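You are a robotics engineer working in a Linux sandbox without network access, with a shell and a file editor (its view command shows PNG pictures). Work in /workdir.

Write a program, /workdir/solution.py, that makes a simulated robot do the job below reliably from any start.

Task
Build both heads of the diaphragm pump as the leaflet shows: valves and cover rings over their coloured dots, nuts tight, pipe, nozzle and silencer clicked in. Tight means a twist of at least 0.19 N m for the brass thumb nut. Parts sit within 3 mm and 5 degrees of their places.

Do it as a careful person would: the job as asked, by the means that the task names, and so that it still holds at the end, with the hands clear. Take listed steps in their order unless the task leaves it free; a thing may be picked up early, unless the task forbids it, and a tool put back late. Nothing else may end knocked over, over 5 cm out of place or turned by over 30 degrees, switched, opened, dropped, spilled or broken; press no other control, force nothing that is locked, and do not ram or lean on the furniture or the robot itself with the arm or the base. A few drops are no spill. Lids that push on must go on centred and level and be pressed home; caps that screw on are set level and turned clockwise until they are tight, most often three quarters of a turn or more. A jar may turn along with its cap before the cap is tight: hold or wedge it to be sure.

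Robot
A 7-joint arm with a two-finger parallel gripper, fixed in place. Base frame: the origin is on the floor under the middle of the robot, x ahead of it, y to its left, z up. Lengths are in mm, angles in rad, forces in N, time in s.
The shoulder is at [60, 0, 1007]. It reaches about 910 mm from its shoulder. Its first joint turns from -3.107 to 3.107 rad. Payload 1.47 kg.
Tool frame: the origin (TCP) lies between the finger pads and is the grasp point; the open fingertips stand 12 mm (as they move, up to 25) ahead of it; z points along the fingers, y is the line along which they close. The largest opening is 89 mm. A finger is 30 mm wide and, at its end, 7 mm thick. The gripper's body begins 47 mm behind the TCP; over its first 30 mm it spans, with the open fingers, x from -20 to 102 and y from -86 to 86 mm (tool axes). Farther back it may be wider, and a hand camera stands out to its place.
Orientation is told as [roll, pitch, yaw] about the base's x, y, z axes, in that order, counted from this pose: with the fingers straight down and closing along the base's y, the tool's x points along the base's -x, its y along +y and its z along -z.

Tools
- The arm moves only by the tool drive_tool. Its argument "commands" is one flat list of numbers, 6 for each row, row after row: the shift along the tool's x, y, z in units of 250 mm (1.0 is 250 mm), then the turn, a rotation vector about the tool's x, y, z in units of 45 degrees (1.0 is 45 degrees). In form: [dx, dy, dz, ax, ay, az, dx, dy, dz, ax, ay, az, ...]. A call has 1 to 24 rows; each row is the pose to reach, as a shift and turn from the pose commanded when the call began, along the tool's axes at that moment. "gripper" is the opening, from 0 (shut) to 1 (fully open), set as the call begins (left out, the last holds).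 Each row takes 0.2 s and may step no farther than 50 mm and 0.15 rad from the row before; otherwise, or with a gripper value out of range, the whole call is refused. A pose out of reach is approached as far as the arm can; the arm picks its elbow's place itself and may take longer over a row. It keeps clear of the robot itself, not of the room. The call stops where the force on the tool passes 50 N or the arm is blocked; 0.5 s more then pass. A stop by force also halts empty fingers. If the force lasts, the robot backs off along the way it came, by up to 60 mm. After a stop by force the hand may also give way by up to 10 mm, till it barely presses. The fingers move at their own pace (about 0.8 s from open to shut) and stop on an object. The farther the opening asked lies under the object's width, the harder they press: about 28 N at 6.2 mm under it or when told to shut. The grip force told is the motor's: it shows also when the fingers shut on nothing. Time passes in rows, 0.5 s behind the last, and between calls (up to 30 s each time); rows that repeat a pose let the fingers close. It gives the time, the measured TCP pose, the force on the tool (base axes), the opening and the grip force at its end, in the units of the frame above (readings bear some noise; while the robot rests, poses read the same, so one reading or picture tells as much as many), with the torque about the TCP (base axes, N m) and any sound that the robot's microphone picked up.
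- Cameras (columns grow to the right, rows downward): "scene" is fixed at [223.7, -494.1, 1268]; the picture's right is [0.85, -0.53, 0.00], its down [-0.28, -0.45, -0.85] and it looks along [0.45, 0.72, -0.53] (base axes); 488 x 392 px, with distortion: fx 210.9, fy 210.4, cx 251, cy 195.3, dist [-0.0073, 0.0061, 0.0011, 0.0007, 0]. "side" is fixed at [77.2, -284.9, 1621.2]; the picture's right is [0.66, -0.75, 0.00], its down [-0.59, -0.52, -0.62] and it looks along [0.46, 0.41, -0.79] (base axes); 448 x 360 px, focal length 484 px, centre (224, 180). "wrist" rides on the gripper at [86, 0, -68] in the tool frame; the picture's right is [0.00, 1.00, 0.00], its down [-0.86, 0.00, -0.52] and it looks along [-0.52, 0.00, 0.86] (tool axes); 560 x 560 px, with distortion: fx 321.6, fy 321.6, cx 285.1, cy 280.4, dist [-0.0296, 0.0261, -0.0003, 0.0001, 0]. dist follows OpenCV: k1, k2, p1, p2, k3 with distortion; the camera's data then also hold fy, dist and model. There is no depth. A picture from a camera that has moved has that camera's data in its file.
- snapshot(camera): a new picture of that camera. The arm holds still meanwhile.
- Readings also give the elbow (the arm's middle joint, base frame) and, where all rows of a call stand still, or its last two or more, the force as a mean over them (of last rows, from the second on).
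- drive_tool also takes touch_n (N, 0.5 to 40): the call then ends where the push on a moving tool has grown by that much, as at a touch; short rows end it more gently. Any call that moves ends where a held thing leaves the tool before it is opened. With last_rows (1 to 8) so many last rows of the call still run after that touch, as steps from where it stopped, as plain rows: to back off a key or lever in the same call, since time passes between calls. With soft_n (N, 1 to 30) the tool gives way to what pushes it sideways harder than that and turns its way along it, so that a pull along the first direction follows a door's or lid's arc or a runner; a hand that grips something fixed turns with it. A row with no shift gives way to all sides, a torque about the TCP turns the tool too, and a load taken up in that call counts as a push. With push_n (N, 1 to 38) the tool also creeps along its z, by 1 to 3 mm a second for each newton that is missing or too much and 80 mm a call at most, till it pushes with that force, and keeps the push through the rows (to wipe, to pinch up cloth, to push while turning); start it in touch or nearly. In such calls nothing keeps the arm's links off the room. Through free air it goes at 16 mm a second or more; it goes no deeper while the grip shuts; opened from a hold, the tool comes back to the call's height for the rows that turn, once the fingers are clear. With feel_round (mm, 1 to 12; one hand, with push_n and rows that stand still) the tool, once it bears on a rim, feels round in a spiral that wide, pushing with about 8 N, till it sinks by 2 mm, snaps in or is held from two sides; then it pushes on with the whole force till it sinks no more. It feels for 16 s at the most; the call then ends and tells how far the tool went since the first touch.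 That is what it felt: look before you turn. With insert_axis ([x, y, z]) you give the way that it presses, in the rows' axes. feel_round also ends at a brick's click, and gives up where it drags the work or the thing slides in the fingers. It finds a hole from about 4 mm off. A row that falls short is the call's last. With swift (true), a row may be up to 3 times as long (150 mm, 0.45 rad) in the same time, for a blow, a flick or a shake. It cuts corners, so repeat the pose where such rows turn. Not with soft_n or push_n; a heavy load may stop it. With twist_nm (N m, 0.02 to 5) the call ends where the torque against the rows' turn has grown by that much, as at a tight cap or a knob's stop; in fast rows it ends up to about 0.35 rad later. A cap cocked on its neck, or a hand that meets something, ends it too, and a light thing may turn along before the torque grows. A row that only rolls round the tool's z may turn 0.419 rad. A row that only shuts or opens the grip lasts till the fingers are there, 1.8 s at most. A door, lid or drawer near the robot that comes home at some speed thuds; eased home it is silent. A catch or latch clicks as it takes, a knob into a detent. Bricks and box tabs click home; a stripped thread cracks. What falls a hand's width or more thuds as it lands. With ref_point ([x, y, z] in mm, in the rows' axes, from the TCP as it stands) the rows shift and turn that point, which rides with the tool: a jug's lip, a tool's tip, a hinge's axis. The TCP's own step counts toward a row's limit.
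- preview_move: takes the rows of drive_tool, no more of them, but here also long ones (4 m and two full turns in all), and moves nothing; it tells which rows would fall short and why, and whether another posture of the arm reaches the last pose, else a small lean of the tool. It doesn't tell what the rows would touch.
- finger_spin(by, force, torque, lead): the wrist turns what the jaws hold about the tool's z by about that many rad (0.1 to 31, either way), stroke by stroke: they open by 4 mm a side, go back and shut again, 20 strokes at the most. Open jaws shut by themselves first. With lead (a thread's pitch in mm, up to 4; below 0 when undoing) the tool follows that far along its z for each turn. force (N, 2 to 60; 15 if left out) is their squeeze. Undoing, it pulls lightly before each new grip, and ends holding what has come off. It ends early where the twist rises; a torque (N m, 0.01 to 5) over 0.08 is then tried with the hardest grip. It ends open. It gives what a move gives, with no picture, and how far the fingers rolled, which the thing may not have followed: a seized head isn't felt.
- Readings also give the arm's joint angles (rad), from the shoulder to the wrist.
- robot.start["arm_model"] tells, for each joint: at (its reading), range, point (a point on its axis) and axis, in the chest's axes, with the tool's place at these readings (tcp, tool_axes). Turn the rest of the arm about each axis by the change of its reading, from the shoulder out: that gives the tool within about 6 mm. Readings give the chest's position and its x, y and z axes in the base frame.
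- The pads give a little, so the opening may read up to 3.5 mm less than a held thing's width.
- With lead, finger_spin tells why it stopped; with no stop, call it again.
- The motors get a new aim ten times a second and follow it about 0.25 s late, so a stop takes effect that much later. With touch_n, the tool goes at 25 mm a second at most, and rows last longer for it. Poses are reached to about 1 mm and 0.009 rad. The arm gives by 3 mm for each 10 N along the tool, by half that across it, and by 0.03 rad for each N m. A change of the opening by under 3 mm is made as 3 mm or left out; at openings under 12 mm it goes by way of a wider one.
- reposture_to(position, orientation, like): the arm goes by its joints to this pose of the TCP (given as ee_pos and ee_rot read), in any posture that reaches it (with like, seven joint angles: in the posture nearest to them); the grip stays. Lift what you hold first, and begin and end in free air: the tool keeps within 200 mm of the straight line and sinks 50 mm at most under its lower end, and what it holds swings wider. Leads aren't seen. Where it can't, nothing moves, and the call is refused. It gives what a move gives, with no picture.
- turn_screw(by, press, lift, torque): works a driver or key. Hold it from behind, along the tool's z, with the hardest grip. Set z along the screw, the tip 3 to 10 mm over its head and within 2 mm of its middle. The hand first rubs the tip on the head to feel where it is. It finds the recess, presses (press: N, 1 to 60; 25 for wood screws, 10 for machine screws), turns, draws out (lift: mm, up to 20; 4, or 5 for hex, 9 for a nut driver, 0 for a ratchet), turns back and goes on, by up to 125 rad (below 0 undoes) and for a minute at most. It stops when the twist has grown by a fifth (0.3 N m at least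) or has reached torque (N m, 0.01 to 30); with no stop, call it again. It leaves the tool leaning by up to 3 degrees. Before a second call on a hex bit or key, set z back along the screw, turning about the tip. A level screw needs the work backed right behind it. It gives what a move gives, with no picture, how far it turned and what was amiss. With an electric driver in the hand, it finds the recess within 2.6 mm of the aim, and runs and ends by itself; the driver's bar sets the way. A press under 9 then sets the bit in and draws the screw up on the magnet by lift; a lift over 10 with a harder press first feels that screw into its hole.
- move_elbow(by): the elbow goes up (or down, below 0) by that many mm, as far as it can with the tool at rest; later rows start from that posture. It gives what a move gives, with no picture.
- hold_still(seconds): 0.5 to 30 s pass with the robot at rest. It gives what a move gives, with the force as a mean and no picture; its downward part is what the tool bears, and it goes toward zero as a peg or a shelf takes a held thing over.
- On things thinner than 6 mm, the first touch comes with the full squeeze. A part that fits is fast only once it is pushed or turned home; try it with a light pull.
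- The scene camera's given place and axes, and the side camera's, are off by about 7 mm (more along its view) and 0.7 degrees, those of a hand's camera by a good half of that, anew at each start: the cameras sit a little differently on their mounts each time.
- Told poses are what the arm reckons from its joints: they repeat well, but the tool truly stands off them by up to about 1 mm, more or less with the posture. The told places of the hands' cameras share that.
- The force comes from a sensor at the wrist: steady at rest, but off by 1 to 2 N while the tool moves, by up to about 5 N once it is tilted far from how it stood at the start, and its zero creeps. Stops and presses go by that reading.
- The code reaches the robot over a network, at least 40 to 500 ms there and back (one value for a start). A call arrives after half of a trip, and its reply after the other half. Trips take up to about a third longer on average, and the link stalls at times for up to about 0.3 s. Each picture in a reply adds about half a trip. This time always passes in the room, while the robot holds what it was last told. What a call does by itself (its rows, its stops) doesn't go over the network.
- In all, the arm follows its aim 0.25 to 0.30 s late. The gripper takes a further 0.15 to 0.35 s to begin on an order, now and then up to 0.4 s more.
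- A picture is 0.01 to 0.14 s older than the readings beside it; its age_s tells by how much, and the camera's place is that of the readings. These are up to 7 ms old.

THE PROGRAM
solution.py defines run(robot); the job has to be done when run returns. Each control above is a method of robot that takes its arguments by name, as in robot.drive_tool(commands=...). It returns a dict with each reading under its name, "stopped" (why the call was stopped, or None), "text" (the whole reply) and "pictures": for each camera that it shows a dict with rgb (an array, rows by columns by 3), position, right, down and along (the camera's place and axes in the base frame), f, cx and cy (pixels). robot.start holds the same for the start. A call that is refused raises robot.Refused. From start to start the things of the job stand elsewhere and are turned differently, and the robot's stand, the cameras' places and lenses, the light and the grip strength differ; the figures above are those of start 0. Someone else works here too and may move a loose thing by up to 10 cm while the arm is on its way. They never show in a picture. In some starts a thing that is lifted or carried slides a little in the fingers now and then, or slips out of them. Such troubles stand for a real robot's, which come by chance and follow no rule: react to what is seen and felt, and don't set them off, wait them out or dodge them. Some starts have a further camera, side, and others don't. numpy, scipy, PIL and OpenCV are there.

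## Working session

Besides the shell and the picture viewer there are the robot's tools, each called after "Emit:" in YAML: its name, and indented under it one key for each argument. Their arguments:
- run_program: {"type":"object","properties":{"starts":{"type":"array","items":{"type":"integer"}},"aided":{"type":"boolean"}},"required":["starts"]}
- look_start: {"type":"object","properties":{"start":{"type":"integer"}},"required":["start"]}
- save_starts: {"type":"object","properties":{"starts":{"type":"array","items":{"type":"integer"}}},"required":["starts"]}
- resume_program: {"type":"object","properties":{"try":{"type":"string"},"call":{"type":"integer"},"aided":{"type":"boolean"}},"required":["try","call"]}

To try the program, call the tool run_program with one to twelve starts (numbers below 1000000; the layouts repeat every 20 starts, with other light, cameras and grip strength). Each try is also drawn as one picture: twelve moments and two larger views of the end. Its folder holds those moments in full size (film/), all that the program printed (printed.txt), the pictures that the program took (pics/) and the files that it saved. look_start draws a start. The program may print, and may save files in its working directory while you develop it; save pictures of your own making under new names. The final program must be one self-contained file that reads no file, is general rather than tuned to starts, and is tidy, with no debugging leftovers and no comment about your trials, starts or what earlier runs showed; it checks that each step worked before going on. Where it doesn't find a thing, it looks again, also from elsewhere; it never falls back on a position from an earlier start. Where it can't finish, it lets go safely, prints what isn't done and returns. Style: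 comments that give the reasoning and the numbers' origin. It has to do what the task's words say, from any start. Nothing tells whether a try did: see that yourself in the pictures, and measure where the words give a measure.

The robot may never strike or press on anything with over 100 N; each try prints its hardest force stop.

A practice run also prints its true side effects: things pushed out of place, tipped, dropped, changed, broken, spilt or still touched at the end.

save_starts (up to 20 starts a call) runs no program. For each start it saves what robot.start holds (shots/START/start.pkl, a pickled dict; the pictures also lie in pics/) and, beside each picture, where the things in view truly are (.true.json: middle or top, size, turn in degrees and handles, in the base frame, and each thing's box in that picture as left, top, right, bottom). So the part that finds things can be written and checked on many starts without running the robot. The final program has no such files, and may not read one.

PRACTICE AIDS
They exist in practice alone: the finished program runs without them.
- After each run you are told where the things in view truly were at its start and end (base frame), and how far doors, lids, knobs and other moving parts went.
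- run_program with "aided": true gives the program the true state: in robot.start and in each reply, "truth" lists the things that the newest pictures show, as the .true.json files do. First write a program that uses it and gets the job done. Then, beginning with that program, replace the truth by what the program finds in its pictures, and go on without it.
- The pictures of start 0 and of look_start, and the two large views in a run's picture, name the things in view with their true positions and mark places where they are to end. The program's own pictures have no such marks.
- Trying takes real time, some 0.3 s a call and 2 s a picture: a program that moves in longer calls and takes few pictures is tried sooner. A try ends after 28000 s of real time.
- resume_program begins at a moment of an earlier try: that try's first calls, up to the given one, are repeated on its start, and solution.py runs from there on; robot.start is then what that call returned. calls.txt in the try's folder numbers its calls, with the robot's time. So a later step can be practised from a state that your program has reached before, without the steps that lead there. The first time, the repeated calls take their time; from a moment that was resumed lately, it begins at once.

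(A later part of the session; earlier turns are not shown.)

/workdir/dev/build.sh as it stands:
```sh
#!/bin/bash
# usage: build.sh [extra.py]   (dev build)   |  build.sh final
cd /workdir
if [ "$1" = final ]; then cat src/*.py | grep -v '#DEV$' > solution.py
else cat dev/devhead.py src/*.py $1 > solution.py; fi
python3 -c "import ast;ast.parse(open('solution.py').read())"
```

Emit:
run_program:
  starts: [260,261,262,263,264,265,266,267,268,269,270,271]

```text
start 260: the program ran to its end; ended at 1965 s after 902 calls; force stops 0; side effects: none; picture: runs/039_start260/film.png
truly, at the start (base frame, mm): pump crankcase middle [574.0, 87.0, 784.0], turned -117.0 degrees; black diaphragm middle [592.0, 447.0, 736.0], turned -79.0 degrees; cream valve block middle [450.0, -75.0, 732.0], turned -90.0 degrees; green check valve middle [695.0, 313.0, 730.0], turned -173.0 degrees; red check valve middle [681.0, 259.0, 730.0], turned 150.0 degrees; blue head cover middle [630.0, -176.0, 734.0], turned -85.0 degrees; black diaphragm middle [604.0, 384.0, 736.0], turned -79.0 degrees; cream valve block middle [491.0, -173.0, 732.0], turned -17.0 degrees; green check valve middle [386.0, 187.0, 730.0], turned 160.0 degrees; red check valve middle [470.0, 352.0, 730.0], turned 2.0 degrees; silver head cover middle [580.0, -75.0, 734.0], turned -90.0 degrees; brass thumb nut middle [379.0, 10.0, 727.0], turned -87.0 degrees; brass thumb nut middle [495.0, 534.0, 727.0], turned 54.0 degrees; brass thumb nut middle [468.0, 288.0, 727.0], turned 30.0 degrees; brass thumb nut middle [745.0, 449.0, 727.0], turned 21.0 degrees; copper bridge pipe middle [553.0, 355.0, 751.0], turned -79.0 degrees
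truly, at the end (base frame, mm): pump crankcase middle [574.0, 87.0, 784.0], turned -117.0 degrees; black diaphragm middle [554.0, 159.0, 785.0], turned -142.0 degrees; cream valve block middle [504.0, 61.0, 798.0], turned -118.0 degrees; green check valve middle [560.0, 172.0, 811.0], turned -150.0 degrees; red check valve middle [548.0, 147.0, 811.0], turned 97.0 degrees; blue head cover middle [554.0, 160.0, 824.0], turned -117.0 degrees; black diaphragm middle [504.0, 61.0, 785.0], turned -109.0 degrees; cream valve block middle [554.0, 159.0, 798.0], turned 64.0 degrees; green check valve middle [510.0, 73.0, 811.0], turned 101.0 degrees; red check valve middle [498.0, 49.0, 811.0], turned 28.0 degrees; silver head cover middle [504.0, 61.0, 824.0], turned -116.0 degrees; brass thumb nut middle [473.0, 77.0, 845.0], turned -57.0 degrees; brass thumb nut middle [585.0, 143.0, 845.0], turned 11.0 degrees; brass thumb nut middle [536.0, 45.0, 845.0], turned -16.0 degrees; brass thumb nut middle [522.0, 175.0, 845.0], turned 26.0 degrees; copper bridge pipe middle [529.0, 111.0, 851.0], turned -117.0 degrees

start 261: the program ran to its end; ended at 2045 s after 846 calls; force stops 0; side effects: none; picture: runs/039_start261/film.png
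truly, at the start (base frame, mm): pump crankcase middle [461.0, -58.0, 784.0], turned 10.0 degrees; black diaphragm middle [528.0, 257.0, 736.0], turned -90.0 degrees; cream valve block middle [323.0, -260.0, 732.0], turned 5.0 degrees; green check valve middle [405.0, 187.0, 730.0], turned -120.0 degrees; red check valve middle [351.0, 87.0, 730.0], turned -10.0 degrees; blue head cover middle [492.0, -326.0, 734.0], turned -111.0 degrees; black diaphragm middle [528.0, 193.0, 736.0], turned -90.0 degrees; cream valve block middle [304.0, -88.0, 732.0], turned 178.0 degrees; green check valve middle [337.0, 188.0, 730.0], turned 90.0 degrees; red check valve middle [287.0, -8.0, 730.0], turned -11.0 degrees; silver head cover middle [477.0, -224.0, 734.0], turned -97.0 degrees; brass thumb nut middle [654.0, 244.0, 727.0], turned 161.0 degrees; brass thumb nut middle [608.0, 150.0, 727.0], turned -106.0 degrees; brass thumb nut middle [401.0, 251.0, 727.0], turned -159.0 degrees; brass thumb nut middle [297.0, 168.0, 727.0], turned -117.0 degrees; copper bridge pipe middle [473.0, 174.0, 751.0], turned -90.0 degrees
truly, at the end (base frame, mm): pump crankcase middle [461.0, -58.0, 784.0], turned 10.0 degrees; black diaphragm middle [524.0, -98.0, 785.0], turned 167.0 degrees; cream valve block middle [524.0, -99.0, 798.0], turned 10.0 degrees; green check valve middle [511.0, -101.0, 811.0], turned -135.0 degrees; red check valve middle [430.0, -114.0, 811.0], turned -117.0 degrees; blue head cover middle [416.0, -116.0, 824.0], turned 10.0 degrees; black diaphragm middle [415.0, -116.0, 785.0], turned -163.0 degrees; cream valve block middle [416.0, -117.0, 798.0], turned -171.0 degrees; green check valve middle [402.0, -119.0, 811.0], turned 62.0 degrees; red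 check valve middle [538.0, -96.0, 811.0], turned -68.0 degrees; silver head cover middle [525.0, -98.0, 824.0], turned 10.0 degrees; brass thumb nut middle [530.0, -133.0, 845.0], turned 113.0 degrees; brass thumb nut middle [410.0, -82.0, 845.0], turned -145.0 degrees; brass thumb nut middle [518.0, -63.0, 845.0], turned 161.0 degrees; brass thumb nut middle [421.0, -152.0, 845.0], turned 161.0 degrees; copper bridge pipe middle [470.0, -107.0, 852.0], turned -170.0 degrees

start 262: the program ran to its end; ended at 2167 s after 840 calls; force stops 0; side effects: none; picture: runs/039_start262/film.png
truly, at the start (base frame, mm): pump crankcase middle [539.0, -12.0, 784.0], turned -91.0 degrees; black diaphragm middle [585.0, 286.0, 736.0], turned -89.0 degrees; cream valve block middle [379.0, -194.0, 732.0], turned -83.0 degrees; green check valve middle [333.0, 65.0, 730.0], turned 31.0 degrees; red check valve middle [372.0, 219.0, 730.0], turned -4.0 degrees; blue head cover middle [584.0, -328.0, 734.0], turned -119.0 degrees; black diaphragm middle [586.0, 222.0, 736.0], turned -89.0 degrees; cream valve block middle [406.0, -287.0, 732.0], turned 78.0 degrees; green check valve middle [314.0, -22.0, 730.0], turned 5.0 degrees; red check valve middle [388.0, 71.0, 730.0], turned -48.0 degrees; silver head cover middle [524.0, -218.0, 734.0], turned -75.0 degrees; brass thumb nut middle [358.0, 137.0, 727.0], turned 26.0 degrees; brass thumb nut middle [373.0, 262.0, 727.0], turned -121.0 degrees; brass thumb nut middle [368.0, -47.0, 727.0], turned 170.0 degrees; brass thumb nut middle [411.0, -111.0, 727.0], turned -18.0 degrees; copper bridge pipe middle [532.0, 202.0, 751.0], turned -89.0 degrees
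truly, at the end (base frame, mm): pump crankcase middle [539.0, -12.0, 784.0], turned -91.0 degrees; black diaphragm middle [490.0, 43.0, 785.0], turned -113.0 degrees; cream valve block middle [489.0, 44.0, 798.0], turned -91.0 degrees; green check valve middle [488.0, -53.0, 811.0], turned 11.0 degrees; red check valve middle [488.0, -81.0, 811.0], turned -169.0 degrees; blue head cover middle [490.0, 43.0, 824.0], turned -91.0 degrees; black diaphragm middle [488.0, -67.0, 785.0], turned -98.0 degrees; cream valve block middle [488.0, -67.0, 798.0], turned 89.0 degrees; green check valve middle [490.0, 57.0, 811.0], turned 101.0 degrees; red check valve middle [490.0, 29.0, 811.0], turned -57.0 degrees; silver head cover middle [489.0, -67.0, 824.0], turned -91.0 degrees; brass thumb nut middle [454.0, 44.0, 845.0], turned 0.0 degrees; brass thumb nut middle [525.0, 43.0, 845.0], turned -163.0 degrees; brass thumb nut middle [523.0, -67.0, 845.0], turned -37.0 degrees; brass thumb nut middle [452.0, -66.0, 845.0], turned 113.0 degrees; copper bridge pipe middle [490.0, -12.0, 852.0], turned 89.0 degrees

start 263: the program ran to its end; ended at 2451 s after 972 calls; force stops 0; side effects: none; picture: runs/039_start263/film.png
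truly, at the start (base frame, mm): pump crankcase middle [560.0, 13.0, 784.0], turned -90.0 degrees; black diaphragm middle [561.0, 365.0, 736.0], turned -90.0 degrees; cream valve block middle [394.0, 68.0, 732.0], turned 152.0 degrees; green check valve middle [391.0, 228.0, 730.0], turned -106.0 degrees; red check valve middle [433.0, 249.0, 730.0], turned -25.0 degrees; blue head cover middle [470.0, -244.0, 734.0], turned -95.0 degrees; black diaphragm middle [560.0, 301.0, 736.0], turned -90.0 degrees; cream valve block middle [418.0, -133.0, 732.0], turned -72.0 degrees; green check valve middle [640.0, 206.0, 730.0], turned -163.0 degrees; red check valve middle [745.0, 346.0, 730.0], turned 86.0 degrees; silver head cover middle [549.0, -149.0, 734.0], turned -78.0 degrees; brass thumb nut middle [453.0, 158.0, 727.0], turned -122.0 degrees; brass thumb nut middle [541.0, 442.0, 727.0], turned 24.0 degrees; brass thumb nut middle [339.0, 388.0, 727.0], turned -139.0 degrees; brass thumb nut middle [541.0, 166.0, 727.0], turned -80.0 degrees; copper bridge pipe middle [505.0, 282.0, 751.0], turned -90.0 degrees
truly, at the end (base frame, mm): pump crankcase middle [560.0, 13.0, 784.0], turned -90.0 degrees; black diaphragm middle [509.0, -42.0, 785.0], turned -128.0 degrees; cream valve block middle [509.0, -42.0, 798.0], turned 90.0 degrees; green check valve middle [510.0, 83.0, 811.0], turned -143.0 degrees; red check valve middle [511.0, 54.0, 811.0], turned 28.0 degrees; blue head cover middle [511.0, 68.0, 824.0], turned -90.0 degrees; black diaphragm middle [511.0, 68.0, 785.0], turned -84.0 degrees; cream valve block middle [510.0, 68.0, 798.0], turned -89.0 degrees; green check valve middle [510.0, -28.0, 811.0], turned 173.0 degrees; red check valve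 middle [510.0, -56.0, 811.0], turned -41.0 degrees; silver head cover middle [510.0, -42.0, 824.0], turned -90.0 degrees; brass thumb nut middle [546.0, 68.0, 845.0], turned 128.0 degrees; brass thumb nut middle [545.0, -42.0, 845.0], turned -34.0 degrees; brass thumb nut middle [475.0, 68.0, 845.0], turned 165.0 degrees; brass thumb nut middle [474.0, -42.0, 845.0], turned 162.0 degrees; copper bridge pipe middle [511.0, 13.0, 852.0], turned -90.0 degrees
Trouble: the thumb nut is no longer where it was seen. Looking again.

start 264: the program ran to its end; ended at 2040 s after 886 calls; force stops 0; side effects: none; picture: runs/039_start264/film.png
truly, at the start (base frame, mm): pump crankcase middle [500.0, 50.0, 784.0], turned -90.0 degrees; black diaphragm middle [492.0, 369.0, 736.0], turned -83.0 degrees; cream valve block middle [328.0, -32.0, 732.0], turned -117.0 degrees; green check valve middle [289.0, 355.0, 730.0], turned -134.0 degrees; red check valve middle [293.0, 235.0, 730.0], turned -2.0 degrees; blue head cover middle [508.0, -207.0, 734.0], turned -97.0 degrees; black diaphragm middle [499.0, 305.0, 736.0], turned -83.0 degrees; cream valve block middle [358.0, -210.0, 732.0], turned 112.0 degrees; green check valve middle [299.0, 191.0, 730.0], turned 104.0 degrees; red check valve middle [654.0, 417.0, 730.0], turned 38.0 degrees; silver head cover middle [475.0, -107.0, 734.0], turned -103.0 degrees; brass thumb nut middle [281.0, 85.0, 727.0], turned 88.0 degrees; brass thumb nut middle [420.0, 171.0, 727.0], turned -144.0 degrees; brass thumb nut middle [467.0, 473.0, 727.0], turned -56.0 degrees; brass thumb nut middle [366.0, 261.0, 727.0], turned -28.0 degrees; copper bridge pipe middle [447.0, 280.0, 751.0], turned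 -83.0 degrees
truly, at the end (base frame, mm): pump crankcase middle [500.0, 50.0, 784.0], turned -90.0 degrees; black diaphragm middle [450.0, 105.0, 785.0], turned -112.0 degrees; cream valve block middle [450.0, -5.0, 798.0], turned -91.0 degrees; green check valve middle [450.0, 119.0, 811.0], turned -103.0 degrees; red check valve middle [450.0, 91.0, 811.0], turned -47.0 degrees; blue head cover middle [451.0, 105.0, 824.0], turned -90.0 degrees; black diaphragm middle [450.0, -5.0, 785.0], turned -98.0 degrees; cream valve block middle [450.0, 105.0, 798.0], turned 90.0 degrees; green check valve middle [451.0, 9.0, 811.0], turned 36.0 degrees; red check valve middle [451.0, -19.0, 811.0], turned -90.0 degrees; silver head cover middle [451.0, -5.0, 824.0], turned -90.0 degrees; brass thumb nut middle [415.0, 105.0, 845.0], turned 47.0 degrees; brass thumb nut middle [415.0, -5.0, 845.0], turned 108.0 degrees; brass thumb nut middle [486.0, 105.0, 845.0], turned -105.0 degrees; brass thumb nut middle [486.0, -5.0, 845.0], turned -69.0 degrees; copper bridge pipe middle [451.0, 50.0, 852.0], turned -90.0 degrees

start 265: the program ran to its end; ended at 2054 s after 955 calls; force stops 0; side effects: none; picture: runs/039_start265/film.png
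truly, at the start (base frame, mm): pump crankcase middle [600.0, 65.0, 784.0], turned -90.0 degrees; black diaphragm middle [651.0, 381.0, 736.0], turned -92.0 degrees; cream valve block middle [424.0, -47.0, 732.0], turned 142.0 degrees; green check valve middle [502.0, 244.0, 730.0], turned -130.0 degrees; red check valve middle [460.0, 51.0, 730.0], turned -105.0 degrees; blue head cover middle [601.0, -221.0, 734.0], turned -115.0 degrees; black diaphragm middle [649.0, 317.0, 736.0], turned -92.0 degrees; cream valve block middle [450.0, -169.0, 732.0], turned -61.0 degrees; green check valve middle [451.0, 337.0, 730.0], turned 27.0 degrees; red check valve middle [432.0, 104.0, 730.0], turned 113.0 degrees; silver head cover middle [608.0, -114.0, 734.0], turned -107.0 degrees; brass thumb nut middle [525.0, 193.0, 727.0], turned 147.0 degrees; brass thumb nut middle [486.0, 432.0, 727.0], turned 151.0 degrees; brass thumb nut middle [632.0, 464.0, 727.0], turned 151.0 degrees; brass thumb nut middle [404.0, 331.0, 727.0], turned 127.0 degrees; copper bridge pipe middle [594.0, 300.0, 751.0], turned -92.0 degrees
truly, at the end (base frame, mm): pump crankcase middle [600.0, 65.0, 784.0], turned -90.0 degrees; black diaphragm middle [550.0, 10.0, 785.0], turned -112.0 degrees; cream valve block middle [550.0, 10.0, 798.0], turned 90.0 degrees; green check valve middle [550.0, 134.0, 811.0], turned -73.0 degrees; red check valve middle [551.0, -4.0, 811.0], turned -98.0 degrees; blue head cover middle [550.0, 120.0, 824.0], turned -90.0 degrees; black diaphragm middle [550.0, 120.0, 785.0], turned -83.0 degrees; cream valve block middle [550.0, 121.0, 798.0], turned -90.0 degrees; green check valve middle [551.0, 24.0, 811.0], turned 84.0 degrees; red check valve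 middle [550.0, 106.0, 811.0], turned 60.0 degrees; silver head cover middle [551.0, 10.0, 824.0], turned -90.0 degrees; brass thumb nut middle [586.0, 10.0, 845.0], turned 38.0 degrees; brass thumb nut middle [515.0, 10.0, 845.0], turned 93.0 degrees; brass thumb nut middle [585.0, 120.0, 845.0], turned 126.0 degrees; brass thumb nut middle [514.0, 120.0, 845.0], turned 83.0 degrees; copper bridge pipe middle [551.0, 65.0, 852.0], turned -90.0 degrees
Trouble: the valve block is no longer where it was seen. Looking again.

start 266: the program ran to its end; ended at 2692 s after 1214 calls; force stops 0; side effects: none; picture: runs/039_start266/film.png
truly, at the start (base frame, mm): pump crankcase middle [602.0, -78.0, 784.0], turned -1.0 degrees; black diaphragm middle [640.0, 266.0, 736.0], turned -96.0 degrees; cream valve block middle [449.0, -204.0, 732.0], turned -82.0 degrees; green check valve middle [482.0, 88.0, 730.0], turned -125.0 degrees; red check valve middle [552.0, 333.0, 730.0], turned -22.0 degrees; blue head cover middle [621.0, -314.0, 734.0], turned -98.0 degrees; black diaphragm middle [633.0, 202.0, 736.0], turned -96.0 degrees; cream valve block middle [444.0, -331.0, 732.0], turned 147.0 degrees; green check valve middle [408.0, -41.0, 730.0], turned 148.0 degrees; red check valve middle [479.0, -61.0, 730.0], turned -149.0 degrees; silver head cover middle [620.0, -233.0, 734.0], turned -85.0 degrees; brass thumb nut middle [473.0, 35.0, 727.0], turned 125.0 degrees; brass thumb nut middle [538.0, -239.0, 727.0], turned -81.0 degrees; brass thumb nut middle [435.0, -106.0, 727.0], turned -175.0 degrees; brass thumb nut middle [408.0, 102.0, 727.0], turned -119.0 degrees; copper bridge pipe middle [576.0, 189.0, 751.0], turned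 -96.0 degrees
truly, at the end (base frame, mm): pump crankcase middle [602.0, -78.0, 784.0], turned -1.0 degrees; black diaphragm middle [656.0, -128.0, 785.0], turned 157.0 degrees; cream valve block middle [546.0, -127.0, 798.0], turned 0.0 degrees; green check valve middle [533.0, -127.0, 811.0], turned 101.0 degrees; red check valve middle [670.0, -129.0, 811.0], turned -102.0 degrees; blue head cover middle [547.0, -127.0, 824.0], turned -1.0 degrees; black diaphragm middle [546.0, -127.0, 785.0], turned -172.0 degrees; cream valve block middle [656.0, -129.0, 798.0], turned 178.0 degrees; green check valve middle [642.0, -128.0, 811.0], turned 56.0 degrees; red check valve middle [561.0, -127.0, 811.0], turned 169.0 degrees; silver head cover middle [656.0, -128.0, 824.0], turned -1.0 degrees; brass thumb nut middle [546.0, -92.0, 845.0], turned 97.0 degrees; brass thumb nut middle [656.0, -164.0, 845.0], turned -18.0 degrees; brass thumb nut middle [656.0, -93.0, 845.0], turned 129.0 degrees; brass thumb nut middle [546.0, -163.0, 845.0], turned -160.0 degrees; copper bridge pipe middle [602.0, -128.0, 852.0], turned 180.0 degrees
Trouble: the part slipped out of the fingers. Looking again.
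Trouble: the green valve is no longer where it was seen. Looking again.

start 267: the program ran to its end; ended at 2284 s after 930 calls; force stops 0; side effects: none; picture: runs/039_start267/film.png
truly, at the start (base frame, mm): pump crankcase middle [595.0, 77.0, 784.0], turned -101.0 degrees; black diaphragm middle [631.0, 441.0, 736.0], turned -94.0 degrees; cream valve block middle [443.0, -77.0, 732.0], turned -91.0 degrees; green check valve middle [511.0, 430.0, 730.0], turned 93.0 degrees; red check valve middle [620.0, 519.0, 730.0], turned 35.0 degrees; blue head cover middle [551.0, -152.0, 734.0], turned -82.0 degrees; black diaphragm middle [626.0, 377.0, 736.0], turned -94.0 degrees; cream valve block middle [435.0, -176.0, 732.0], turned 60.0 degrees; green check valve middle [376.0, 97.0, 730.0], turned -81.0 degrees; red check valve middle [431.0, 35.0, 730.0], turned -106.0 degrees; silver head cover middle [580.0, -75.0, 734.0], turned -90.0 degrees; brass thumb nut middle [469.0, 331.0, 727.0], turned 127.0 degrees; brass thumb nut middle [428.0, 123.0, 727.0], turned 58.0 degrees; brass thumb nut middle [579.0, 224.0, 727.0], turned 143.0 degrees; brass thumb nut middle [425.0, -9.0, 727.0], turned 40.0 degrees; copper bridge pipe middle [570.0, 361.0, 751.0], turned -94.0 degrees
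truly, at the end (base frame, mm): pump crankcase middle [595.0, 77.0, 784.0], turned -101.0 degrees; black diaphragm middle [556.0, 141.0, 785.0], turned -123.0 degrees; cream valve block middle [535.0, 33.0, 798.0], turned -101.0 degrees; green check valve middle [538.0, 47.0, 811.0], turned 163.0 degrees; blue head cover middle [556.0, 141.0, 824.0], turned -101.0 degrees; black diaphragm middle [535.0, 33.0, 785.0], turned -92.0 degrees; cream valve block middle [556.0, 141.0, 798.0], turned 81.0 degrees; green check valve middle [559.0, 154.0, 811.0], turned -107.0 degrees; red check valve middle [533.0, 19.0, 811.0], turned -86.0 degrees; silver head cover middle [536.0, 33.0, 824.0], turned -101.0 degrees; brass thumb nut middle [521.0, 147.0, 845.0], turned 99.0 degrees; brass thumb nut middle [570.0, 26.0, 845.0], turned -114.0 degrees; brass thumb nut middle [591.0, 134.0, 845.0], turned 56.0 degrees; brass thumb nut middle [501.0, 39.0, 845.0], turned 46.0 degrees; copper bridge pipe middle [546.0, 87.0, 852.0], turned -101.0 degrees; green inlet nozzle middle [559.0, 155.0, 848.0], turned -42.0 degrees

start 268: the program ran to its end; ended at 1924 s after 907 calls; force stops 0; side effects: none; picture: runs/039_start268/film.png
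truly, at the start (base frame, mm): pump crankcase middle [436.0, 60.0, 784.0], turned -4.0 degrees; black diaphragm middle [501.0, 397.0, 736.0], turned -87.0 degrees; cream valve block middle [355.0, -92.0, 732.0], turned 89.0 degrees; green check valve middle [334.0, 195.0, 730.0], turned -33.0 degrees; red check valve middle [379.0, 277.0, 730.0], turned 180.0 degrees; blue head cover middle [638.0, -221.0, 734.0], turned -80.0 degrees; black diaphragm middle [505.0, 333.0, 736.0], turned -87.0 degrees; cream valve block middle [401.0, -221.0, 732.0], turned -5.0 degrees; green check valve middle [596.0, 209.0, 730.0], turned -122.0 degrees; red check valve middle [629.0, 109.0, 730.0], turned -170.0 degrees; silver head cover middle [493.0, -104.0, 734.0], turned -117.0 degrees; brass thumb nut middle [350.0, 237.0, 727.0], turned 118.0 degrees; brass thumb nut middle [514.0, 200.0, 727.0], turned -58.0 degrees; brass thumb nut middle [378.0, 334.0, 727.0], turned 61.0 degrees; brass thumb nut middle [366.0, 393.0, 727.0], turned -28.0 degrees; copper bridge pipe middle [451.0, 311.0, 751.0], turned -87.0 degrees
truly, at the end (base frame, mm): pump crankcase middle [436.0, 60.0, 784.0], turned -4.0 degrees; black diaphragm middle [488.0, 7.0, 785.0], turned -41.0 degrees; cream valve block middle [377.0, 14.0, 798.0], turned 176.0 degrees; green check valve middle [364.0, 15.0, 811.0], turned -37.0 degrees; red check valve middle [502.0, 5.0, 811.0], turned -139.0 degrees; blue head cover middle [378.0, 14.0, 824.0], turned -4.0 degrees; black diaphragm middle [378.0, 15.0, 785.0], turned -11.0 degrees; cream valve block middle [488.0, 6.0, 798.0], turned 175.0 degrees; green check valve middle [474.0, 7.0, 811.0], turned -163.0 degrees; red check valve middle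 [392.0, 13.0, 811.0], turned 134.0 degrees; silver head cover middle [488.0, 6.0, 824.0], turned -4.0 degrees; brass thumb nut middle [375.0, -21.0, 845.0], turned 64.0 degrees; brass thumb nut middle [485.0, -29.0, 845.0], turned -144.0 degrees; brass thumb nut middle [490.0, 42.0, 845.0], turned 40.0 degrees; brass thumb nut middle [380.0, 49.0, 845.0], turned -78.0 degrees; copper bridge pipe middle [433.0, 10.0, 852.0], turned 176.0 degrees

start 269: the program ran to its end; ended at 1854 s after 841 calls; force stops 0; side effects: none; picture: runs/039_start269/film.png
truly, at the start (base frame, mm): pump crankcase middle [450.0, 65.0, 784.0], turned 89.0 degrees; black diaphragm middle [458.0, 384.0, 736.0], turned -87.0 degrees; cream valve block middle [283.0, -10.0, 732.0], turned 53.0 degrees; green check valve middle [286.0, 191.0, 730.0], turned 18.0 degrees; red check valve middle [511.0, 200.0, 730.0], turned -144.0 degrees; blue head cover middle [542.0, -174.0, 734.0], turned -97.0 degrees; black diaphragm middle [462.0, 321.0, 736.0], turned -87.0 degrees; cream valve block middle [243.0, 110.0, 732.0], turned 6.0 degrees; green check valve middle [325.0, 343.0, 730.0], turned -146.0 degrees; red check valve middle [445.0, 179.0, 730.0], turned 170.0 degrees; silver head cover middle [392.0, -111.0, 734.0], turned -88.0 degrees; brass thumb nut middle [534.0, 417.0, 727.0], turned -87.0 degrees; brass thumb nut middle [282.0, 368.0, 727.0], turned 124.0 degrees; brass thumb nut middle [223.0, 296.0, 727.0], turned -154.0 degrees; brass thumb nut middle [243.0, 511.0, 727.0], turned -167.0 degrees; copper bridge pipe middle [408.0, 298.0, 751.0], turned -87.0 degrees
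truly, at the end (base frame, mm): pump crankcase middle [450.0, 65.0, 784.0], turned 89.0 degrees; black diaphragm middle [501.0, 120.0, 785.0], turned -113.0 degrees; cream valve block middle [501.0, 120.0, 798.0], turned 90.0 degrees; green check valve middle [501.0, 106.0, 811.0], turned 70.0 degrees; blue head cover middle [500.0, 10.0, 824.0], turned 89.0 degrees; black diaphragm middle [499.0, 9.0, 785.0], turned -83.0 degrees; cream valve block middle [499.0, 10.0, 798.0], turned -91.0 degrees; green check valve middle [499.0, -4.0, 811.0], turned -56.0 degrees; red check valve middle [500.0, 24.0, 811.0], turned 64.0 degrees; silver head cover middle [501.0, 120.0, 824.0], turned 89.0 degrees; brass thumb nut middle [535.0, 9.0, 845.0], turned -146.0 degrees; brass thumb nut middle [464.0, 10.0, 845.0], turned 52.0 degrees; brass thumb nut middle [536.0, 119.0, 845.0], turned 153.0 degrees; brass thumb nut middle [465.0, 120.0, 845.0], turned 78.0 degrees; copper bridge pipe middle [500.0, 65.0, 852.0], turned -91.0 degrees; green inlet nozzle middle [499.0, -5.0, 848.0], turned -31.0 degrees

start 270: the program ran to its end; ended at 2058 s after 848 calls; force stops 0; side effects: none; picture: runs/039_start270/film.png
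truly, at the start (base frame, mm): pump crankcase middle [554.0, -16.0, 784.0], turned -88.0 degrees; black diaphragm middle [507.0, 315.0, 736.0], turned -74.0 degrees; cream valve block middle [389.0, -54.0, 732.0], turned 8.0 degrees; green check valve middle [391.0, 271.0, 730.0], turned 146.0 degrees; red check valve middle [462.0, 376.0, 730.0], turned 67.0 degrees; blue head cover middle [640.0, -274.0, 734.0], turned -65.0 degrees; black diaphragm middle [524.0, 254.0, 736.0], turned -74.0 degrees; cream valve block middle [496.0, -284.0, 732.0], turned 63.0 degrees; green check valve middle [353.0, 63.0, 730.0], turned 147.0 degrees; red check valve middle [640.0, 133.0, 730.0], turned -71.0 degrees; silver head cover middle [466.0, -178.0, 734.0], turned -106.0 degrees; brass thumb nut middle [640.0, 179.0, 727.0], turned 137.0 degrees; brass thumb nut middle [523.0, 403.0, 727.0], turned 140.0 degrees; brass thumb nut middle [351.0, 205.0, 727.0], turned 32.0 degrees; brass thumb nut middle [417.0, 106.0, 727.0], turned 137.0 degrees; copper bridge pipe middle [476.0, 221.0, 751.0], turned -74.0 degrees
truly, at the end (base frame, mm): pump crankcase middle [554.0, -16.0, 784.0], turned -88.0 degrees; black diaphragm middle [502.0, 37.0, 785.0], turned -102.0 degrees; cream valve block middle [502.0, 37.0, 798.0], turned 94.0 degrees; green check valve middle [506.0, -58.0, 811.0], turned 18.0 degrees; red check valve middle [503.0, 24.0, 811.0], turned 147.0 degrees; blue head cover middle [502.0, 38.0, 824.0], turned -88.0 degrees; black diaphragm middle [506.0, -72.0, 785.0], turned -94.0 degrees; cream valve block middle [506.0, -73.0, 798.0], turned 93.0 degrees; green check valve middle [501.0, 52.0, 811.0], turned 126.0 degrees; red check valve middle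 [507.0, -86.0, 811.0], turned -135.0 degrees; silver head cover middle [507.0, -73.0, 824.0], turned -88.0 degrees; brass thumb nut middle [471.0, -74.0, 845.0], turned 75.0 degrees; brass thumb nut middle [542.0, -71.0, 845.0], turned 86.0 degrees; brass thumb nut middle [466.0, 36.0, 845.0], turned -15.0 degrees; brass thumb nut middle [537.0, 39.0, 845.0], turned -148.0 degrees; copper bridge pipe middle [505.0, -17.0, 851.0], turned 92.0 degrees

start 271: the program ran to its end; ended at 2752 s after 1168 calls; force stops 0; side effects: none; picture: runs/039_start271/film.png
truly, at the start (base frame, mm): pump crankcase middle [654.0, -40.0, 784.0], turned -6.0 degrees; black diaphragm middle [650.0, 251.0, 736.0], turned -90.0 degrees; cream valve block middle [482.0, -21.0, 732.0], turned 27.0 degrees; green check valve middle [532.0, 307.0, 730.0], turned -126.0 degrees; red check valve middle [442.0, 205.0, 730.0], turned 133.0 degrees; blue head cover middle [581.0, -311.0, 734.0], turned -108.0 degrees; black diaphragm middle [650.0, 187.0, 736.0], turned -90.0 degrees; cream valve block middle [460.0, -269.0, 732.0], turned -162.0 degrees; green check valve middle [452.0, 87.0, 730.0], turned -102.0 degrees; red check valve middle [746.0, 126.0, 730.0], turned 102.0 degrees; silver head cover middle [572.0, -195.0, 734.0], turned -87.0 degrees; brass thumb nut middle [631.0, 344.0, 727.0], turned -78.0 degrees; brass thumb nut middle [505.0, 160.0, 727.0], turned -160.0 degrees; brass thumb nut middle [528.0, 237.0, 727.0], turned 23.0 degrees; brass thumb nut middle [477.0, -112.0, 727.0], turned 34.0 degrees; copper bridge pipe middle [595.0, 168.0, 751.0], turned -90.0 degrees
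truly, at the end (base frame, mm): pump crankcase middle [654.0, -40.0, 784.0], turned -6.0 degrees; black diaphragm middle [704.0, -96.0, 785.0], turned 159.0 degrees; cream valve block middle [594.0, -84.0, 798.0], turned -5.0 degrees; green check valve middle [580.0, -83.0, 811.0], turned -175.0 degrees; red check valve middle [718.0, -97.0, 811.0], turned 95.0 degrees; blue head cover middle [595.0, -84.0, 824.0], turned -6.0 degrees; black diaphragm middle [594.0, -84.0, 785.0], turned -179.0 degrees; cream valve block middle [704.0, -96.0, 798.0], turned 174.0 degrees; green check valve middle [690.0, -95.0, 811.0], turned 144.0 degrees; red check valve middle [608.0, -86.0, 811.0], turned -39.0 degrees; silver head cover middle [704.0, -96.0, 824.0], turned -6.0 degrees; brass thumb nut middle [700.0, -131.0, 845.0], turned -132.0 degrees; brass thumb nut middle [598.0, -49.0, 845.0], turned 168.0 degrees; brass thumb nut middle [590.0, -119.0, 845.0], turned -10.0 degrees; brass thumb nut middle [707.0, -61.0, 845.0], turned 54.0 degrees; copper bridge pipe middle [649.0, -90.0, 852.0], turned 174.0 degrees
Trouble: the part slipped out of the fingers. Looking again.
Trouble: the part slipped out of the fingers. Looking again.
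Trouble: the part slipped out of the fingers. Looking again.
```

```bash
cd /workdir; python3 dev/stat.py '039_*'; cat dev/stat.py; grep -ah "SEATED" runs/039_*/log.txt | awk '{print}' | python3 -c "
import sys,re,collections
d=collections.defaultdict(list)
for l in sys.stdin:
    m=re.match(r'\[\d+\] SEATED (.*?) \[(.*?)\] (\S+) (\S+) (\S+)',l); d[m[1]].append((float(m[3]),float(m[4])))
for k,v in d.items(): print(k,len(v),'h',min(a for a,b in v),max(a for a,b in v),'share min',sorted(b for a,b in v)[:4])
"
```

```text
height diaphragm 24 -0.41(263) -0.34(264) -0.26(269) .. 0.56(271) 0.59(265) 0.65(267)
height block 24 -0.89(269) -0.72(271) -0.65(263) .. 0.59(268) 0.64(267) 0.78(268)
height valve 48 -0.42(265) -0.38(271) -0.27(268) .. 1.04(264) 1.10(260) 1.24(269)
height cover 24 -1.70(267) -1.01(270) -0.88(268) .. 0.36(268) 0.42(261) 0.66(271)
height nut 48 -0.86(269) -0.68(267) -0.67(261) .. 0.70(266) 0.96(267) 1.08(267)
height pipe 12 0.97(266) 1.17(268) 1.55(267) .. 1.87(263) 2.12(260) 2.56(270)
height nozzle 12 -0.98(271) -0.45(268) -0.21(261) .. 1.00(262) 1.72(267) 2.17(266)
height silencer 12 -1.51(267) -1.32(260) -1.14(271) .. -0.11(265) -0.10(270) -0.07(263)
share in hand 229 0.51(267) 0.52(267) 0.52(268) 0.55(268) 0.55(267)
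share pump 480 0.56(267) 0.58(266) 0.59(265) 0.60(267) 0.60(267)
share seated block 24 0.78(267) 0.83(265) 0.84(260) 0.84(268) 0.84(267)
share seated cover 24 0.76(268) 0.80(267) 0.82(262) 0.83(268) 0.84(267)
share seated diaphragm 24 0.80(267) 0.81(268) 0.83(268) 0.85(267) 0.87(262)
share seated nozzle 12 0.75(267) 0.78(262) 0.78(264) 0.81(263) 0.81(270)
share seated nut 96 0.70(267) 0.75(271) 0.78(269) 0.79(260) 0.79(268)
share seated pipe 24 0.62(268) 0.65(268) 0.66(267) 0.68(267) 0.70(262)
share seated silencer 21 0.69(268) 0.71(267) 0.74(267) 0.75(268) 0.76(262)
share seated valve 48 0.61(267) 0.62(267) 0.63(268) 0.67(267) 0.69(265)
share seen block 27 0.00(265) 0.75(268) 0.76(267) 0.77(267) 0.79(262)
share seen cover 35 0.68(267) 0.71(266) 0.71(268) 0.72(267) 0.74(268)
share seen diaphragm 24 0.84(260) 0.85(267) 0.85(268) 0.87(267) 0.89(260)
share seen nozzle 12 0.82(267) 0.87(268) 0.88(260) 0.91(263) 0.92(264)
share seen nut 57 0.10(263) 0.60(267) 0.65(267) 0.67(267) 0.67(262)
share seen pipe 12 0.63(268) 0.66(267) 0.70(262) 0.72(271) 0.72(260)
share seen silencer 12 0.79(268) 0.81(262) 0.83(267) 0.89(265) 0.90(266)
share seen valve 54 0.06(266) 0.67(268) 0.67(266) 0.68(267) 0.72(262)
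import re,glob,sys,collections,numpy as np
H=collections.defaultdict(list); S=collections.defaultdict(list)
for d in sorted(sum((glob.glob('/workdir/runs/'+a) for a in sys.argv[1:]),[])):
    last=None; s=d.split('start')[1]
    for l in list(open(d+'/log.txt'))+['[0] PART end']:
        m=re.match(r'\[(\d+)\]\s+(.*)',l.rstrip())
        if not m: continue
        t=m[2]; v=[float(x) for x in re.findall(r'-?\d+\.?\d*(?:e-?\d+)?',t)]
        if t.startswith('SEATED'): k=t[7:t.index('[')].split()[-1]; last=(k,v[2]); S['seated '+k].append((v[3],s))
        elif t.startswith(('PART','ASIDE')) and last: H[last[0]].append((last[1],s)); last=None
        elif t.startswith('seen'): S['seen '+t[5:t.index('[')].split()[-1]].append((v[6],s))
        elif t.startswith('pump'): S['pump'].append((v[6],s))
        elif t.startswith('in hand'): S['in hand'].append((v[6],s))
f=lambda a:' '.join(f'{x:.2f}({s})' for x,s in a)
for k,a in H.items(): a.sort(); print('height',k,len(a),f(a[:3]),'..',f(a[-3:]))
for k,a in sorted(S.items()): a.sort(); print('share',k,len(a),f(a[:5]))
diaphragm 24 h -0.407 0.653 share min [0.801, 0.809, 0.826, 0.851]
valve block 24 h -0.888 0.783 share min [0.779, 0.835, 0.84, 0.841]
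green valve 24 h -0.417 1.099 share min [0.615, 0.632, 0.674, 0.693]
red valve 24 h -0.27 1.244 share min [0.625, 0.747, 0.749, 0.758]
silver cover 12 h -1.696 0.24 share min [0.796, 0.823, 0.834, 0.846]
blue cover 12 h -0.317 0.659 share min [0.761, 0.842, 0.912, 0.913]
thumb nut 96 h -0.862 6.851 share min [0.702, 0.751, 0.778, 0.793]
pipe 24 h 0.967 3.164 share min [0.625, 0.645, 0.658, 0.677]
nozzle 12 h -0.985 2.174 share min [0.753, 0.784, 0.784, 0.814]
silencer 21 h -1.508 1.052 share min [0.686, 0.707, 0.744, 0.75]
```

```bash
cd /workdir; for d in runs/039_*; do echo -n "$d snaps $(grep -ac 'drive.*snap' $d/log.txt) torque $(grep -ac 'spin.*rose to the torque' $d/log.txt) notdone $(grep -c 'Not done' $d/printed.txt); "; echo; done; dev/build.sh final; md5sum solution.py; cp solution.py tmp/final_040.py; awk 'length>120' solution.py | wc -l; grep -n "DEV\|log(\|open(\|overlay\|truth" solution.py; python3 -m pyflakes solution.py 2>&1 | head; diff tmp/final_035.py solution.py
```

```text
runs/039_start260 snaps 3 torque 4 notdone 0; 
runs/039_start261 snaps 3 torque 4 notdone 0; 
runs/039_start262 snaps 3 torque 4 notdone 0; 
runs/039_start263 snaps 3 torque 4 notdone 0; 
runs/039_start264 snaps 3 torque 4 notdone 0; 
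runs/039_start265 snaps 3 torque 4 notdone 0; 
runs/039_start266 snaps 3 torque 4 notdone 0; 
runs/039_start267 snaps 3 torque 4 notdone 0; 
runs/039_start268 snaps 3 torque 4 notdone 0; 
runs/039_start269 snaps 3 torque 4 notdone 0; 
runs/039_start270 snaps 3 torque 4 notdone 0; 
runs/039_start271 snaps 3 torque 4 notdone 0; 
ec20359ee8e9ff8cb5fa6917f3cc79f3  solution.py
0
668:    tones = np.concatenate([np.log(view.rgb[:400:6, ::6].reshape(-1, 3) + 8) for view in views])
691:        layer = np.log(sample(cv2.GaussianBlur(view.rgb, (0, 0), cell / 4), pixels, cv2.INTER_LINEAR) + 8)
723:        wanted, window = shade_and_hue(np.log(shrunk(colours) / 100), pattern.weights), shrunk(window)
902:            redness += sign * np.mean(shade_and_hue(np.log(colours + 8), (1, 1, 1))[..., 1])
python3.13: No module named pyflakes
883c883,884
<     if up[2] > np.cos(0.1):
---
>     # Seen from one side only, a small part's rim may seem 2.5 mm too high.
>     if up[2] > np.cos(max(0.1, 2.5 / kind.radius)):
913c914,915
< SHORTEST, LONGEST = 150.0, 635.0        # the usual stretch, short of the folded and the straight arm (649)
---
> STRAIGHT = 649.0                        # the stretch of the two long links, by the arm's model
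> SHORTEST, LONGEST = 150.0, 635.0        # their usual range, short of the folded and the straight arm
1013,1014c1015,1016
< def is_easy(pose):
<     """Whether the arm holds the pose freely.
---
> def is_easy(pose, reserve=8):
>     """Whether the arm holds the pose freely, with reserve mm of its reach left for corrections.
1020c1022
<     return (SHORTEST <= stretch <= LONGEST + 6 and joints[1] > -0.68
---
>     return (SHORTEST <= stretch <= STRAIGHT - reserve and joints[1] > -0.68
1282a1285
>         Shut fingers only drag a part in, so they need less reach in reserve than a grip.
1284c1287
<         if not is_easy(tool):
---
>         if not is_easy(tool, 8 if gap else 2):
1316c1319,1322
<     """Costs and tool poses in which the shut fingertips rest on the part's top, near its middle; the best first."""
---
>     """Costs and tool poses in which the shut fingertips rest on the part's top; the best first.
> 
>     Near its middle, the part is least likely to tip. Its near edge serves at the end of the arm's reach.
>     """
1318,1320c1324,1327
<     top = skin[skin[:, 2] > site.target[2] - 1]
<     for x, y in ((0, 0), (1, 0), (0, 1), (-1, 0), (0, -1)):
<         spot = top[np.argmin(np.linalg.norm(top - site.target - site.kind.radius / 2 * np.array([x, y, 0]), axis=1))]
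---
>     top = skin[skin[:, 2] > site.target[2] - 2.5]
>     outward = frame(*site.target, bearing(site.target))
>     for x, y in ((0, 0), (0.5, 0), (0, 0.5), (-0.5, 0), (0, -0.5), (-0.8, 0)):
>         spot = top[np.argmin(np.linalg.norm(top - apply(outward, site.kind.radius * np.array([x, y, 0])), axis=1))]
1326c1333
<                 cost = 2 * np.arccos(min(-tool[2, 2], 1)) ** 4 + 4 * np.hypot(x, y)
---
>                 cost = 2 * np.arccos(min(-tool[2, 2], 1)) ** 4 + 16 * (x * x + y * y)
```

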